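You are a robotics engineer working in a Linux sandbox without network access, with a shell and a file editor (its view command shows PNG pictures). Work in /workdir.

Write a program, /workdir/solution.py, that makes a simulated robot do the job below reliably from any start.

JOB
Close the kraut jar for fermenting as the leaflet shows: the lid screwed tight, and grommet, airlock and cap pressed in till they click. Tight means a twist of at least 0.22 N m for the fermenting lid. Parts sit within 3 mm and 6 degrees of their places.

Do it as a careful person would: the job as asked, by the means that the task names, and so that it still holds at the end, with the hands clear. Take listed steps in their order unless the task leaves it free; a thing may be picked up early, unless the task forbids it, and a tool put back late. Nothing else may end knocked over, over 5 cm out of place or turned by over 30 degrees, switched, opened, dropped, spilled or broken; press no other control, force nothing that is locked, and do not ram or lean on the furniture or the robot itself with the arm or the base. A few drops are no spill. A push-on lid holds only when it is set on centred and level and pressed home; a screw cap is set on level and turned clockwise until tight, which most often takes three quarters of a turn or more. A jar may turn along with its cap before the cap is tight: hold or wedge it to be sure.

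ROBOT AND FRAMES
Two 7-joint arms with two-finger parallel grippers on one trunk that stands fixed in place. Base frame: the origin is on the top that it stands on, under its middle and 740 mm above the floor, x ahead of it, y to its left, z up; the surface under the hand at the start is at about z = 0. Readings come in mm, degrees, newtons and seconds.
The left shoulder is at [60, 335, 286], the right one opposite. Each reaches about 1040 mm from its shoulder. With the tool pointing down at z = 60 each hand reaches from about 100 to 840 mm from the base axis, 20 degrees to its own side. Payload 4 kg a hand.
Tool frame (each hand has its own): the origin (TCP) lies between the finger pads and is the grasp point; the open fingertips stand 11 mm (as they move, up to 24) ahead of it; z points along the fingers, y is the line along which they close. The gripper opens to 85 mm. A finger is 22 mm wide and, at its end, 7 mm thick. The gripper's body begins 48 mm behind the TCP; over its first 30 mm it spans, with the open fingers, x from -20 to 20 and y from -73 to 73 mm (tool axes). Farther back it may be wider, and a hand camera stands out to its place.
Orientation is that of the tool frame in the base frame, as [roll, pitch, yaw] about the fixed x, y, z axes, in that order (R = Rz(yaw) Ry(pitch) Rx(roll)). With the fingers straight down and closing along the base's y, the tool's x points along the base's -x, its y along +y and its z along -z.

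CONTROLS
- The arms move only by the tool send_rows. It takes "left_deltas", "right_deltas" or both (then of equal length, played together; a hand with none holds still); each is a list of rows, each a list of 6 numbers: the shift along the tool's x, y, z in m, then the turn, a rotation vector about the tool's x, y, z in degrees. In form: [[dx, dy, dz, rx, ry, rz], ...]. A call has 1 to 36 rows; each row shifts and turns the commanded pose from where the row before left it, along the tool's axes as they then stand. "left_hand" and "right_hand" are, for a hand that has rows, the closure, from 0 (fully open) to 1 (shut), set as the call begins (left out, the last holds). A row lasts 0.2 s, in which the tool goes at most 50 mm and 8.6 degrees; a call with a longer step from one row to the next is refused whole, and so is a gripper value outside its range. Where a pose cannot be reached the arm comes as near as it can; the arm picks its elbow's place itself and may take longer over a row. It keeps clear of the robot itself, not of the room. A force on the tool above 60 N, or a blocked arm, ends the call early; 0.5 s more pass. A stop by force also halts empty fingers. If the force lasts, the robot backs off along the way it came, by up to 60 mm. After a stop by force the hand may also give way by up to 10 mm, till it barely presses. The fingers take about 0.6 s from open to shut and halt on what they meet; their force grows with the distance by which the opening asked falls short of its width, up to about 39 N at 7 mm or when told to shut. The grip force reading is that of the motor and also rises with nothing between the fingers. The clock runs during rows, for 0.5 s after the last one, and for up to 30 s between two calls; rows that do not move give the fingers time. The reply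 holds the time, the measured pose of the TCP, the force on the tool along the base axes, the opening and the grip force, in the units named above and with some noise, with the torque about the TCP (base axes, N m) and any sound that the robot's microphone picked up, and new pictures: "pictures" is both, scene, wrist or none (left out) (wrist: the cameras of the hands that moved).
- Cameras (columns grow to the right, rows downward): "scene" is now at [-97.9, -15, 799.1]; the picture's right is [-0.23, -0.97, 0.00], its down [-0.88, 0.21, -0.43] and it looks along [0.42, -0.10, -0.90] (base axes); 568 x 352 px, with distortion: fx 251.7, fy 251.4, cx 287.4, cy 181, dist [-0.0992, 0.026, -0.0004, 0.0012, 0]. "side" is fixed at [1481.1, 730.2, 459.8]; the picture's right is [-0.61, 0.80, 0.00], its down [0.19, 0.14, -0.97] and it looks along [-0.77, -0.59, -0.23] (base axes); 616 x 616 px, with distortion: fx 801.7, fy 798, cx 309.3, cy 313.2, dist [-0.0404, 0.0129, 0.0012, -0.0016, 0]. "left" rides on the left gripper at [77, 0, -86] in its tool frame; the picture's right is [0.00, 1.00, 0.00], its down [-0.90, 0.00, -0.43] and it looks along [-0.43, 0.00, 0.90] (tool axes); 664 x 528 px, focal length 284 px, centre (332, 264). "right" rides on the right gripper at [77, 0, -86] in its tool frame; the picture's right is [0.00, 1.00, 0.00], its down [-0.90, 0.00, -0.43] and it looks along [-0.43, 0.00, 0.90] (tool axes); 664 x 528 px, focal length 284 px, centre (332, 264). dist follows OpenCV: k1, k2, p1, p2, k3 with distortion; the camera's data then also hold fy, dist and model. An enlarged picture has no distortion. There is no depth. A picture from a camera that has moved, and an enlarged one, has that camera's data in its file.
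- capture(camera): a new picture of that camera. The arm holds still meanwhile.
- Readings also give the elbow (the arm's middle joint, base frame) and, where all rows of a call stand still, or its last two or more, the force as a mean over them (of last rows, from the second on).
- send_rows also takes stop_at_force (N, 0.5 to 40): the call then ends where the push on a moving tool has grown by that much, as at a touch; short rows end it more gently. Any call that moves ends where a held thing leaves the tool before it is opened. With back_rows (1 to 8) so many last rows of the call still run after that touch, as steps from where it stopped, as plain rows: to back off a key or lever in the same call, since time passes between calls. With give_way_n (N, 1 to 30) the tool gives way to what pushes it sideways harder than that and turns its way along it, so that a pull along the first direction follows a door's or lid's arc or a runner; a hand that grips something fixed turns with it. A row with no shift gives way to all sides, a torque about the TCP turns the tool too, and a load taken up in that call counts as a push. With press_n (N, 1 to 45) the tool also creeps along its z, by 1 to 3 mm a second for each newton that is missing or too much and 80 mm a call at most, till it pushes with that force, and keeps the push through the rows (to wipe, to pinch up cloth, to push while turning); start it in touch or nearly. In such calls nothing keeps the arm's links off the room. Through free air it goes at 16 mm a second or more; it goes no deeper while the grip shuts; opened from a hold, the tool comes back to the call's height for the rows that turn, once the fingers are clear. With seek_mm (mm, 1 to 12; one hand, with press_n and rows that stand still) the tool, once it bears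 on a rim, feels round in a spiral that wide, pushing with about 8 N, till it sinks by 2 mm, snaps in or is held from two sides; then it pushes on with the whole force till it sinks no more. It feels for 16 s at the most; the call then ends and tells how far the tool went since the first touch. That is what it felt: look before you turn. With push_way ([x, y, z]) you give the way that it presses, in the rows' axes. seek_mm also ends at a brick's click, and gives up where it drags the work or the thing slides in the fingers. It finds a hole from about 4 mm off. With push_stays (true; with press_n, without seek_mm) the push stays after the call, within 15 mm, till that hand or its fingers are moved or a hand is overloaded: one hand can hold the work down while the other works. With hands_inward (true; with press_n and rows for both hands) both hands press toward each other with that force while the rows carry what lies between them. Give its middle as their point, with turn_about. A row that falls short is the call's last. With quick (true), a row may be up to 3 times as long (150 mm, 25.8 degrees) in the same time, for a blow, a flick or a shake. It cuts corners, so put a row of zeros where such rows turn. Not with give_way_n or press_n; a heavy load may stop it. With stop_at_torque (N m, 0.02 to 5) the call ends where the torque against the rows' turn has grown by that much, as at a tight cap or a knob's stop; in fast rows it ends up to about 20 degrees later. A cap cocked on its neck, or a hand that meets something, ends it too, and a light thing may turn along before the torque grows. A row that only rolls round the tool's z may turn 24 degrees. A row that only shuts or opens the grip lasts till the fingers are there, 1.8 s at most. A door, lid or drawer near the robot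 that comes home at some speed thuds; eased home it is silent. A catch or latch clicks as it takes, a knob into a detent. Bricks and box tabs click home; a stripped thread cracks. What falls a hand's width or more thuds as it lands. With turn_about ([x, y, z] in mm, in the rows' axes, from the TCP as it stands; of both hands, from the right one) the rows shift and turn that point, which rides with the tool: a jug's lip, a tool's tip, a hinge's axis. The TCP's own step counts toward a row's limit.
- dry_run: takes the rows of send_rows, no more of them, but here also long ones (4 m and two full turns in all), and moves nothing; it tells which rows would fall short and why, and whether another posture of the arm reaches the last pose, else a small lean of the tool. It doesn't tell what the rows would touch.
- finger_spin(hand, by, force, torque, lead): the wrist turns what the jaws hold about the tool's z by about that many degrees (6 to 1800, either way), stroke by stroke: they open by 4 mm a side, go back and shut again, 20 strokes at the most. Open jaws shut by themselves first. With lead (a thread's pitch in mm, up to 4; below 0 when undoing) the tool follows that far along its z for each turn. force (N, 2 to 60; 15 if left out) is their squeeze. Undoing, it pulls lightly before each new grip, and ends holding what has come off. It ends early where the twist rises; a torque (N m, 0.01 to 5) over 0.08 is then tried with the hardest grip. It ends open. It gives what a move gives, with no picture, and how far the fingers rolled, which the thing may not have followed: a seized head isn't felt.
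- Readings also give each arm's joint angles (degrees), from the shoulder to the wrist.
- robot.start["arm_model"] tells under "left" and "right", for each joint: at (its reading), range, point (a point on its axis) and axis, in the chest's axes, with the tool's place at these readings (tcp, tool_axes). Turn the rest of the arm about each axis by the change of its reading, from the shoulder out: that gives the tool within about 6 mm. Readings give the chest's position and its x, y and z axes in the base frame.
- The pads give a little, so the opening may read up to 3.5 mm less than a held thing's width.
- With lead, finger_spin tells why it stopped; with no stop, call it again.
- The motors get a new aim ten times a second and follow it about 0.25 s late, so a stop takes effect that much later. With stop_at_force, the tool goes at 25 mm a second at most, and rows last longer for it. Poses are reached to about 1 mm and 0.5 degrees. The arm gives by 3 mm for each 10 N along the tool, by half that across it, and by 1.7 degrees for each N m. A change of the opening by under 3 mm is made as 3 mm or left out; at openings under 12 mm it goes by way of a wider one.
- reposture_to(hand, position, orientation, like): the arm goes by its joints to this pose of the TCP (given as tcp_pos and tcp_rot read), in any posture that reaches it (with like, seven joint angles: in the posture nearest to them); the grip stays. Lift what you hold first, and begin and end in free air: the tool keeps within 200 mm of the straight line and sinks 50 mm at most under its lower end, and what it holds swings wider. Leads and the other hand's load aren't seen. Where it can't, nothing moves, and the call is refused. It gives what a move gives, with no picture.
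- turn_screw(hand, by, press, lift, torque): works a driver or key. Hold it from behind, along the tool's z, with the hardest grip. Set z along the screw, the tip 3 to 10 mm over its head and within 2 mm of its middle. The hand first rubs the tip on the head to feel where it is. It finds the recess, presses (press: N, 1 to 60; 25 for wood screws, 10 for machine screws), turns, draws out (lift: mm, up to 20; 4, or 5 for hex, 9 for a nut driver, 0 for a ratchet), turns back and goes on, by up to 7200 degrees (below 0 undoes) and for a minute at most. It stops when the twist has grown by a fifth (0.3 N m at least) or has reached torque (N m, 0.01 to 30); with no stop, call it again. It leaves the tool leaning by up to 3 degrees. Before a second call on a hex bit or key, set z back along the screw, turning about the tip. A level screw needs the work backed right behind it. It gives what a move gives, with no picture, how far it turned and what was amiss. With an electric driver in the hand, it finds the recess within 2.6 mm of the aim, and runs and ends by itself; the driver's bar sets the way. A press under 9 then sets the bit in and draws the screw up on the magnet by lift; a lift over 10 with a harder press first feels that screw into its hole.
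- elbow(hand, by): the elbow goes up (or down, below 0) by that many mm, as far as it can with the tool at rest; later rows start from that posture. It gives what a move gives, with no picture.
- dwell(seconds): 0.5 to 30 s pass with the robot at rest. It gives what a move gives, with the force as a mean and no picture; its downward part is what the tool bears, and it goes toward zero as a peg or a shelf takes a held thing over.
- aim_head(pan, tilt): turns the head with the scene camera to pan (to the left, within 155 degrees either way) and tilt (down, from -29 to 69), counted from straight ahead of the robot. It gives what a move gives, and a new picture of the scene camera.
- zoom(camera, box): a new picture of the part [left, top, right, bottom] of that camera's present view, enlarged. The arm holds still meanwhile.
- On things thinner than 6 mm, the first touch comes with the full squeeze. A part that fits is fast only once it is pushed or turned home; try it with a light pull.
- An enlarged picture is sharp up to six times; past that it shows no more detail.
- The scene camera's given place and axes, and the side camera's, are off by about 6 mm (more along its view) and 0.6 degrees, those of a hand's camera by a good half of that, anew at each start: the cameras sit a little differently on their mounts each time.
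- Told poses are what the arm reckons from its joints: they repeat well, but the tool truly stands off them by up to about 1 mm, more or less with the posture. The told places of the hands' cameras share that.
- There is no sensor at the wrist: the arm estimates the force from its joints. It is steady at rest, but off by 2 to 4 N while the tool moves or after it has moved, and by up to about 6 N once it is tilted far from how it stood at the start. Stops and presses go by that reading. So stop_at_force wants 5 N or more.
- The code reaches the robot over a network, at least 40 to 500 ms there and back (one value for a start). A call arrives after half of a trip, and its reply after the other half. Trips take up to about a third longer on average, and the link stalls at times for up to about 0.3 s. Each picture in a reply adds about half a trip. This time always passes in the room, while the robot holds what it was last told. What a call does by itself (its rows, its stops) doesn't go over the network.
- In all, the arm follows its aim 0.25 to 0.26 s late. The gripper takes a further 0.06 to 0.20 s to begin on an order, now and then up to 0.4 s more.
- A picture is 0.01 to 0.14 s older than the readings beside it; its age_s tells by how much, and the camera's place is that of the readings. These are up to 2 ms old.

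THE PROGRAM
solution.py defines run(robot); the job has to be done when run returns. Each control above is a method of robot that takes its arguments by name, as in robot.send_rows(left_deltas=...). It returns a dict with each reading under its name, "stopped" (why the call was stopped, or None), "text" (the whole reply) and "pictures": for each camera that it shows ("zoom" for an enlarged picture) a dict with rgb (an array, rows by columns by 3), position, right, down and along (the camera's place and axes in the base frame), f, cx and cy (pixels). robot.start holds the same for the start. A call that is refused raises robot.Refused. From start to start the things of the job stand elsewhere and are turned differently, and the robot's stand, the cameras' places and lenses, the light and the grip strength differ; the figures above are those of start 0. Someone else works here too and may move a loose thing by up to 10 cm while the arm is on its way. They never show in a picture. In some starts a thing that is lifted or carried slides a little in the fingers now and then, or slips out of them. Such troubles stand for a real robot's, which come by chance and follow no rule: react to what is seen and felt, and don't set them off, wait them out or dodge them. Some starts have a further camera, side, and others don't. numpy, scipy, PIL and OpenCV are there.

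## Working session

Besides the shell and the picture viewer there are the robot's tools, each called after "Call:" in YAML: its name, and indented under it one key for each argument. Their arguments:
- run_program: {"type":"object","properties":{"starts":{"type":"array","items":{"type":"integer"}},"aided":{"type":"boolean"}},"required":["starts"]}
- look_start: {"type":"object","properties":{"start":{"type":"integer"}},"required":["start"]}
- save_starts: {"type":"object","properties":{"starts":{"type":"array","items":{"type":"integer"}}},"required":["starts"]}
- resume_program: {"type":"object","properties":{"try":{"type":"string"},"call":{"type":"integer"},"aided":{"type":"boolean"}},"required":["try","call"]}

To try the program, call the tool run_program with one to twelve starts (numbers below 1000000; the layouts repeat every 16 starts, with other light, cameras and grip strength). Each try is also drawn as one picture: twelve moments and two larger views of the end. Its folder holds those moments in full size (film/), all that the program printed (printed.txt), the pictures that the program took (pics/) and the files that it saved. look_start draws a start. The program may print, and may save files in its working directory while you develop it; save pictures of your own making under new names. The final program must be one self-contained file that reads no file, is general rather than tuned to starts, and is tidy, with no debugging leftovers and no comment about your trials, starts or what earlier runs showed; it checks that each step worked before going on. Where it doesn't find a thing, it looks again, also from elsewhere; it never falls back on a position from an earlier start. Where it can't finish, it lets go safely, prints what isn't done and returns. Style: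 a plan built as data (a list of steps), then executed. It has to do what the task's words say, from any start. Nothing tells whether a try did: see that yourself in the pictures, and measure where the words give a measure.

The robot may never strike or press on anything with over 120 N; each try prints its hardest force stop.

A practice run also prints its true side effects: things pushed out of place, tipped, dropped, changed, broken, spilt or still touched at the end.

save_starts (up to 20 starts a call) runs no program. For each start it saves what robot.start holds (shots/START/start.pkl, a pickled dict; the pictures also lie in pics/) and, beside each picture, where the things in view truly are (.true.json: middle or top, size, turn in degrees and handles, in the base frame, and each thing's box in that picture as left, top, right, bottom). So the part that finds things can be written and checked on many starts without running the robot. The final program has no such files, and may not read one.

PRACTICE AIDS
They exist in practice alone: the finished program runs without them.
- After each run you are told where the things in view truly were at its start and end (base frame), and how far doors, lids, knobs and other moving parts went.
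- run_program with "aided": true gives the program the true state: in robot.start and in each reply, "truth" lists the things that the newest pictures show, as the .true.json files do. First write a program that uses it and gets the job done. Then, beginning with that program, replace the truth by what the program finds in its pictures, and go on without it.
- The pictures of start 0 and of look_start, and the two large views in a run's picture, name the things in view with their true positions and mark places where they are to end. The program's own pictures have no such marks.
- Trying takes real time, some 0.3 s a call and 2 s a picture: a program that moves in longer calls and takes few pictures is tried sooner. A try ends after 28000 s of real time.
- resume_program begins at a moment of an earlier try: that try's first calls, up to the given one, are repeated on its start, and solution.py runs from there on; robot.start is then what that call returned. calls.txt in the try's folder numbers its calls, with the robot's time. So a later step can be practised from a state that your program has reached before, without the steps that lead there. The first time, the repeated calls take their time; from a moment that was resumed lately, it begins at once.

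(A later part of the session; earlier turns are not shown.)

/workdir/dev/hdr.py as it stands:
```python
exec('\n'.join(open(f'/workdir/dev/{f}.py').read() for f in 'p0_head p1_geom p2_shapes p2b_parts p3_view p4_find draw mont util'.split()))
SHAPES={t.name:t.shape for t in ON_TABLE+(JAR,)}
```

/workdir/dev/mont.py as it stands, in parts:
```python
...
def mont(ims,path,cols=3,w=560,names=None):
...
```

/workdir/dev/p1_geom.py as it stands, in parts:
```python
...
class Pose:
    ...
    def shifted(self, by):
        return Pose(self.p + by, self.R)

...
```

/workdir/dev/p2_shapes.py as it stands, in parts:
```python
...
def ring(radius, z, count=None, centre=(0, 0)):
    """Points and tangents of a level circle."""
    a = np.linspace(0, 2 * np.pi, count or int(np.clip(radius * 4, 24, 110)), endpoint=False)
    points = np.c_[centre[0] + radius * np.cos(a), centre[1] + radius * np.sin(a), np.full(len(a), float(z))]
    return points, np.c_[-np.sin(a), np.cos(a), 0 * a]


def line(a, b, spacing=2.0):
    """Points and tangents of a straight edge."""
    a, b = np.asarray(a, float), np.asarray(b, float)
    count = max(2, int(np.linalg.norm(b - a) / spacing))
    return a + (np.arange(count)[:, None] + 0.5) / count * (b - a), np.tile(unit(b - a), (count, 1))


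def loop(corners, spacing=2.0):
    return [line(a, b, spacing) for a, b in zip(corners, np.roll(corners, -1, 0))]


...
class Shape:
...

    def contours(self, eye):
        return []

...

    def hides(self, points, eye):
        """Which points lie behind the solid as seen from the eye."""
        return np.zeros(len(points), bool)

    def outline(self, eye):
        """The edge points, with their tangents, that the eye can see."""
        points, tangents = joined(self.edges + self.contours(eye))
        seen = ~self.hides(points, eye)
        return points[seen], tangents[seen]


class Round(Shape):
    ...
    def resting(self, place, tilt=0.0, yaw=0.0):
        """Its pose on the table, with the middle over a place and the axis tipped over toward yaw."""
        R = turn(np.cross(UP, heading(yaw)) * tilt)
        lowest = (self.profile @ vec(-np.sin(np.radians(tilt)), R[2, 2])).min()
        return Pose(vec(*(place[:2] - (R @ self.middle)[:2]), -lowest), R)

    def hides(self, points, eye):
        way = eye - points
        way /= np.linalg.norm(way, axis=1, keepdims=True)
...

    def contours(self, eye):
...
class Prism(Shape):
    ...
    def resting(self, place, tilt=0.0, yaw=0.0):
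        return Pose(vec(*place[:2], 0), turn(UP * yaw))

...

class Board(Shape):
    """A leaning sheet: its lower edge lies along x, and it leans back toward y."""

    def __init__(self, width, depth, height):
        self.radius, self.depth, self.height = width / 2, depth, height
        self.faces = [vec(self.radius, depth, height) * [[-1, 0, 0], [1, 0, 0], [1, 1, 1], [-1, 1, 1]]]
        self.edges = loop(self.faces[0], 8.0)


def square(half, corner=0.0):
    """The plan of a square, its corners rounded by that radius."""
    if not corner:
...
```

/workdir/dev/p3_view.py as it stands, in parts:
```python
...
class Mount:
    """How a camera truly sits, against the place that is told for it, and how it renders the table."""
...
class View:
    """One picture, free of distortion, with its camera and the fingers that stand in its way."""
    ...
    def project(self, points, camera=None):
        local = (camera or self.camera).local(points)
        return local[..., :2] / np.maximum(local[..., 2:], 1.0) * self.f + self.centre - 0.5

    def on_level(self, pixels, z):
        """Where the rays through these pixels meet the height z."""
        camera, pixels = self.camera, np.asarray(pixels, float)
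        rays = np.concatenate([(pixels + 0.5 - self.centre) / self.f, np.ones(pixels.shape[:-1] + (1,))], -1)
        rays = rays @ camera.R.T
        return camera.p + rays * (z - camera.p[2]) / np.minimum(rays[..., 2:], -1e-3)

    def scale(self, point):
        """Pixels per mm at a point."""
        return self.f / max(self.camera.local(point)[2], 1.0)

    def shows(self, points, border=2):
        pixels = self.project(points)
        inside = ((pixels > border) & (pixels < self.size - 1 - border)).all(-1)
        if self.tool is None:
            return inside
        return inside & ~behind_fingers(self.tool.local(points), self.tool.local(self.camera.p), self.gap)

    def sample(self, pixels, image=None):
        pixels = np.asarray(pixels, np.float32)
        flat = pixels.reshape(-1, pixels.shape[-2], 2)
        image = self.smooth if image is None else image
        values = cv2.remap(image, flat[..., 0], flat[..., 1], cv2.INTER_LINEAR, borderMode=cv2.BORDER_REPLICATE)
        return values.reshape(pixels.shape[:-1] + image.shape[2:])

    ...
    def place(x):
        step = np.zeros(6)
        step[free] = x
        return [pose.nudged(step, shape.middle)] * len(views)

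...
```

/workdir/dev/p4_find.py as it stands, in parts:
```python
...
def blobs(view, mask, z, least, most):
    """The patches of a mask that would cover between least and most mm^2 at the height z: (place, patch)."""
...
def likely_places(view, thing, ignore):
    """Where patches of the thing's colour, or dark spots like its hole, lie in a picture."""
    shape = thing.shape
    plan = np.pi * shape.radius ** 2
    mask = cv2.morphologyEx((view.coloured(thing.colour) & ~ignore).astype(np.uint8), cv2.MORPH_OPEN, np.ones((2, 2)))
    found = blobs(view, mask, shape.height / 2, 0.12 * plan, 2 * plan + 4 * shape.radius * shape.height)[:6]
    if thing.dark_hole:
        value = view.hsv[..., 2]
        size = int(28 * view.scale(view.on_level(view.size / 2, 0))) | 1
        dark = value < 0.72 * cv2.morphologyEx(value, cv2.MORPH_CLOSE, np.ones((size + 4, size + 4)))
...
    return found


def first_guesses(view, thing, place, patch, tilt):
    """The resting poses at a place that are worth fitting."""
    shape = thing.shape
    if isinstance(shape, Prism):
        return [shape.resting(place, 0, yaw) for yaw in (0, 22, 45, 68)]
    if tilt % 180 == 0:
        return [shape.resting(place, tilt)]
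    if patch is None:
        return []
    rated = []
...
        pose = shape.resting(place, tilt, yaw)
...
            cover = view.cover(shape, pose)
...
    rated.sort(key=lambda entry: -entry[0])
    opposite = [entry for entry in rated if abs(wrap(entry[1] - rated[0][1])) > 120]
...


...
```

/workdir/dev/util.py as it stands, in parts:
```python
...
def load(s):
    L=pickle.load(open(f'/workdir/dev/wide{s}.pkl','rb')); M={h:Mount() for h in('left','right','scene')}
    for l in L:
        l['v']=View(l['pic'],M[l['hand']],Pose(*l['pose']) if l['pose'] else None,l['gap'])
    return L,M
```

```bash
cd /workdir/dev; python3 - <<'E'
s=open('p2_shapes.py').read()
a=s.index('    def holds(self, points):\n        within'); b=s.index('class Board')
s=s[:a]+'''    def hides(self, points, eye):
        normals = np.vstack([np.c_[self.normals, 0 * self.offsets], UP, -UP])
        outside = points @ normals.T - (np.r_[self.offsets, self.height, 0] - 0.3)
        rate = (eye - points) @ normals.T + 1e-9
        leave = np.where(rate > 0, -outside / rate, 1).min(1)
        return np.where(rate < 0, -outside / rate, 0).max(1) < leave


'''+s[b:]
a=s.index('    def holds(self, points):\n        return np.zeros'); b=s.index('    def contours')
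s=s[:a]+s[b:]
a=s.index('        way = eye - points'); b=s.index('    def outline')
body=s[a:b]
s=s[:a]+'        return np.zeros(len(points), bool)\n\n'+s[b:]
a=s.index('    def holds(self, points):\n        rows'); b=s.index('    def contours(self, eye):\n        curves')
s=s[:a]+'''    def hides(self, points, eye):
        way = eye - points
        way /= np.linalg.norm(way, axis=1, keepdims=True)
        probes = points[:, None] + way[:, None] * np.arange(0.9, np.hypot(2 * self.radius, self.height), 1.4)[:, None]
        rows = np.clip(np.round(probes[..., 2] * self.GRID).astype(int) + 4, 0, self.section.shape[0] - 1)
        columns = np.round(np.hypot(probes[..., 0], probes[..., 1]) * self.GRID).astype(int)
        return self.section[rows, np.minimum(columns, self.section.shape[1] - 1)].any(1)

'''+s[b:]
s=s.replace('    wall = 1.4\n','')
s=s.replace('''        self.edges = loop(self.faces[0], 8.0)

    def hides(self, points, eye):
        return np.zeros(len(points), bool)
''','''        self.edges = loop(self.faces[0], 8.0)
''')
open('p2_shapes.py','w').write(s)
s=open('p4_find.py').read()
s=s.replace('''        found += [(place, None) for place, _ in blobs(view, dark & ~ignore, shape.height, 30, 260)[:12]]
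''','''        for place, _ in blobs(view, dark & ~ignore, shape.height, 30, 260):
            around = np.median(view.sample(view.project(place + ring(14, 0)[0])[None], view.hsv)[0], 0)
            if 10 < around[0] < 36 and around[2] > 0.55:
                found.append((place, None))
''')
s=s.replace('''    for yaw in range(0, 360, 15):
        pose = shape.resting(place, tilt, yaw)
        covered = np.argwhere(view.cover(shape, pose))[:, ::-1]
        if len(covered):
            pose = pose.shifted(place - view.on_level(covered.mean(0), place[2]))
            cover = view.cover(shape, pose)
            rated.append(((cover & patch).sum() / (cover | patch).sum(), yaw, pose))
''','''    for yaw in range(0, 360, 18):
        pose = shape.resting(place, tilt, yaw)
        cover = cv2.moments(view.cover(shape, pose).astype(np.uint8))
        if cover["m00"]:
            pose = pose.shifted(place - view.on_level(vec(cover["m10"], cover["m01"]) / cover["m00"], place[2]))
            cover = view.cover(shape, pose)
            rated.append((np.count_nonzero(cover & patch) / np.count_nonzero(cover | patch), yaw, pose))
''')
s=s.replace("return [entry[2] for entry in rated[:1] + opposite[:1]]","return [pose for overlap, _, pose in rated[:1] + opposite[:1] if overlap > 0.35]")
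open('p4_find.py','w').write(s)
E
python3 t6.py 1 9 20 35 | cut -c1-150
```

```text
1 jar [ -3.92   0.63 -68.  ] [  1.22  -0.57 -68.  ]
  leaflet (array([ -1.44, -97.54,   0.  ]), 0.35419500765954126) 0.7s
  lid      n 12 of 12 err [2.64 0.87 0.  ] scores [0.68 0.86 0.91] false [] 0.6s 
  seal     n 14 of 14 err [ 1.37 -1.04 -0.25] scores [0.66 0.77 0.94] false [] 0.5s 
  cap      n  8 of  8 err [ 1.2  -0.31 -0.5 ] scores [0.63 0.8  0.92] false [] 0.2s 
  bell     n 14 of 14 err [ 1.44 -0.03  0.  ] scores [0.54 0.8  0.88] false [] 0.2s 
  plate    n 13 of 15 err [1.36 1.88 0.  ] scores [0.63 0.85 0.89] false [0.5 0.5] 1.6s 
  cup      n 13 of 27 err [1.03 0.79 0.  ] scores [0.61 0.84 0.87] false [0.76 0.53 0.51] 6.2s [-178, -179, -178, -179, -178, -179, -178, -178, -178, 
  grommet  n 12 of 23 err [0.13 1.26 0.  ] scores [0.72 0.82 0.89] false [0.62 0.62 0.6  0.59] 1.3s 
  block    n 14 of 27 err [0.81 0.43 0.  ] scores [0.64 0.84 0.98] false [] 8.1s 
  weight   n  9 of 23 err [0.15 0.76 0.  ] scores [0.69 0.77 0.93] false [0.6  0.58 0.54 0.52] 3.4s 
   left 45 [ 1.54 -0.08  7.29  0.15 -0.34 -0.12] jar [ 2.32 -0.34] -0.2 [0.79, 0.68, 0.71] 1.5s
   right 44 [-1.23  1.21 -3.99 -0.09 -0.23  0.04] jar [0.28 1.38] -0.0 [0.59, 0.71, 0.45] 1.4s
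9 jar [ -0.95  10.42 -68.  ] [ -0.57  -2.69 -68.  ]
  leaflet (array([  2.02, -94.97,   0.  ]), 0.7153222812680724) 0.7s
  lid      n  6 of  6 err [-1.23 -2.84  0.  ] scores [0.76 0.83 0.88] false [] 0.3s 
  seal     n 14 of 14 err [-0.98 -1.51 -0.25] scores [0.58 0.93 0.96] false [] 0.5s 
  cap      n  5 of  5 err [ 3.33  3.26 -0.5 ] scores [0.65 0.71 0.82] false [] 0.1s 
  bell     n 11 of 11 err [2.01 1.39 0.  ] scores [0.59 0.73 0.85] false [] 0.2s 
  plate    n 13 of 14 err [-0.28  0.14  0.  ] scores [0.69 0.8  0.88] false [0.59] 1.5s 
  cup      n 13 of 25 err [2.23 1.88 0.  ] scores [0.73 0.89 0.92] false [0.62 0.55] 5.9s [-6, -6, -6, -6, -6, -7, -6, -6, -6, -7, -7, -7, -6]
  grommet  n 14 of 20 err [-0.6   0.53  0.  ] scores [0.59 0.82 0.85] false [0.66 0.63 0.61 0.59] 1.3s 
  block    n 14 of 28 err [0.38 1.48 0.  ] scores [0.83 0.94 0.98] false [] 8.1s 
  weight   n 10 of 24 err [-1.63 -0.24  0.  ] scores [0.63 0.76 0.95] false [0.64 0.58 0.53 0.52] 3.3s 
   left 35 [ 1.   -0.35  0.98 -0.25  0.24  0.09] jar [ 1.01 -0.5 ] -0.2 [0.78, 0.58, 0.73] 1.3s
   right 39 [-4.49  2.92 -0.78  0.01  0.27  0.28] jar [0.53 0.47] -0.6 [0.63, 0.76, 0.62] 1.3s
20 jar [  6.83  -5.8  -68.  ] [ -1.14  -2.48 -68.  ]
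  leaflet (array([ -2.65, -93.66,   0.  ]), 0.5211467187373557) 0.7s
  lid      n  6 of  6 err [-1.21  1.86  0.  ] scores [0.71 0.84 0.93] false [] 0.3s 
  seal     n 12 of 12 err [-0.65  1.01 -0.25] scores [0.85 0.88 0.97] false [] 0.4s 
  cap      n 10 of 10 err [ 0.44 -3.1  -0.5 ] scores [0.54 0.77 0.93] false [] 0.2s 
  bell     n 13 of 13 err [-1.7   0.13  0.  ] scores [0.58 0.82 0.97] false [] 0.2s 
  plate    n 13 of 13 err [-1.89  0.55  0.  ] scores [0.62 0.86 0.9 ] false [] 1.7s 
  cup      n 12 of 25 err [-1.18 -1.39  0.  ] scores [0.8  0.86 0.88] false [0.84 0.78 0.76 0.75] 6.7s [-134, -135, -135, -134, -134, -134, 46, -134, 
  grommet  n 14 of 25 err [-0.16 -1.22  0.  ] scores [0.57 0.81 0.94] false [0.65 0.64 0.6  0.6 ] 1.3s 
  block    n 14 of 27 err [-0.32 -1.22  0.  ] scores [0.81 0.91 0.98] false [] 11.1s 
  weight   n 11 of 21 err [-1.46 -0.41  0.  ] scores [0.54 0.66 0.76] false [0.58 0.57 0.55 0.5 ] 4.0s 
   left 42 [-0.75  1.79 -3.9   0.5  -0.14 -0.07] jar [ 0.14 -0.92] 0.2 [0.67, 0.7, 0.51] 1.4s
   right 42 [ 0.99  3.35  3.36 -0.12  0.11 -0.11] jar [-1.24 -0.17] 0.5 [0.68, 0.58, 0.74] 1.4s
35 jar [ -7.51   7.89 -68.  ] [  1.73   0.42 -68.  ]
  leaflet (array([  0.53, -94.01,   0.  ]), 0.7024466567893626) 0.7s
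  lid      n  7 of  7 err [0.38 1.94 0.  ] scores [0.82 0.86 0.91] false [] 0.4s 
  seal     n 14 of 14 err [ 1.03  1.61 -0.25] scores [0.65 0.84 0.94] false [] 0.5s 
  cap      n  7 of  7 err [-0.35  0.37 -0.5 ] scores [0.62 0.68 0.82] false [] 0.2s 
  bell     n 10 of 10 err [1.84 0.43 0.  ] scores [0.51 0.59 0.71] false [] 0.2s 
  plate    n 14 of 15 err [0.72 1.82 0.  ] scores [0.78 0.83 0.89] false [0.52] 1.3s 
  cup      n  7 of 12 err [ 0.7  -1.54  0.  ] scores [0.75 0.83 0.94] false [0.75] 6.2s [32, 32, 32, 32, 33, 32, -148]
  grommet  n 14 of 29 err [1.06 0.65 0.  ] scores [0.82 0.87 0.92] false [0.66 0.64 0.64 0.63] 1.3s 
  block    n 14 of 27 err [0.7  1.17 0.  ] scores [0.7  0.9  0.98] false [] 9.3s 
  weight   n 11 of 22 err [-0.58  0.93  0.  ] scores [0.56 0.67 0.78] false [0.66 0.57 0.54 0.53] 3.6s 
   left 37 [ 2.09 -0.59  3.55 -0.1  -0.1  -0.07] jar [0.45 1.14] -0.9 [0.44, 0.47, 0.45] 1.2s
   right 40 [ 2.62 -4.02 -2.01 -0.09  0.2   0.26] jar [-0.46  1.07] 2.4 [0.36, 0.38, 0.4] 1.3s
```

```bash
cd /workdir/dev; cat > /tmp/a.py <<'E'
exec(open('/workdir/dev/hdr.py').read())
st=pickle.load(open('/workdir/shots/0/start.pkl','rb')); print(st['arm_model']['left']['range'],st['arm_model']['right']['range'], [k for k in st if 'left' not in k and 'right' not in k], st['pictures']['scene'].keys())
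L,M=load(20); M['left'].error=vec(-0.75,1.79,-3.9,0.5,-0.14,-0.07); M['right'].error=vec(0.99,3.35,3.36,-0.12,0.11,-0.11)
V=[l['v'] for l in L if l['name'] in('wide','ready','scene')]+[View(st['pictures']['side'],Mount())]
def wire(lo,hi):
    c=np.array([[x,y,z] for x in(lo[0],hi[0]) for y in (lo[1],hi[1]) for z in (lo[2],hi[2])],float)
    return np.vstack([line(c[i],c[j],2)[0] for i in range(8) for j in range(i) if (c[i]!=c[j]).sum()==1])
P=np.vstack([ring(50,0)[0],ring(50,55)[0],wire((-50,-25,55),(65,25,100)),line((0,0,100),(-90,0,780))[0]]); out=[]
for v in V:
    if not v.shows(vec(30,0,60)[None],30).all(): continue
    u=v.project(vec(10,0,60)); w=int(120*v.scale(vec(0,0,60))); k=300/w
    im=cv2.warpAffine(v.rgb,np.array([[k,0,300-k*u[0]],[0,k,240-k*u[1]]]),(600,480),flags=cv2.INTER_CUBIC); im=(255*(im/255.)**.6).astype(np.uint8)
    for p in v.project(P): cv2.circle(im,tuple(np.round((p-u)*k+[300,240]).astype(int)),1,(0,255,255),-1)
    out.append(im)
print(len(out)); mont(out[-8:],'/tmp/m.png',4,400)
E
python3 /tmp/a.py
```

```text
[[-175.0, 175.0], [-126.0, 126.0], [-175.0, 175.0], [2.0, 145.0], [-175.0, 175.0], [-117.0, 117.0], [-175.0, 175.0]] [[-175.0, 175.0], [-126.0, 126.0], [-175.0, 175.0], [2.0, 145.0], [-175.0, 175.0], [-117.0, 117.0], [-175.0, 175.0]] ['stopped', 'text', 't', 'chest position', 'chest axes', 'head pan, tilt', 'pictures', 'arm_model'] dict_keys(['position', 'right', 'down', 'along', 'f', 'cx', 'cy', 'fy', 'dist', 'model', 'age_s', 'rgb'])
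8
```

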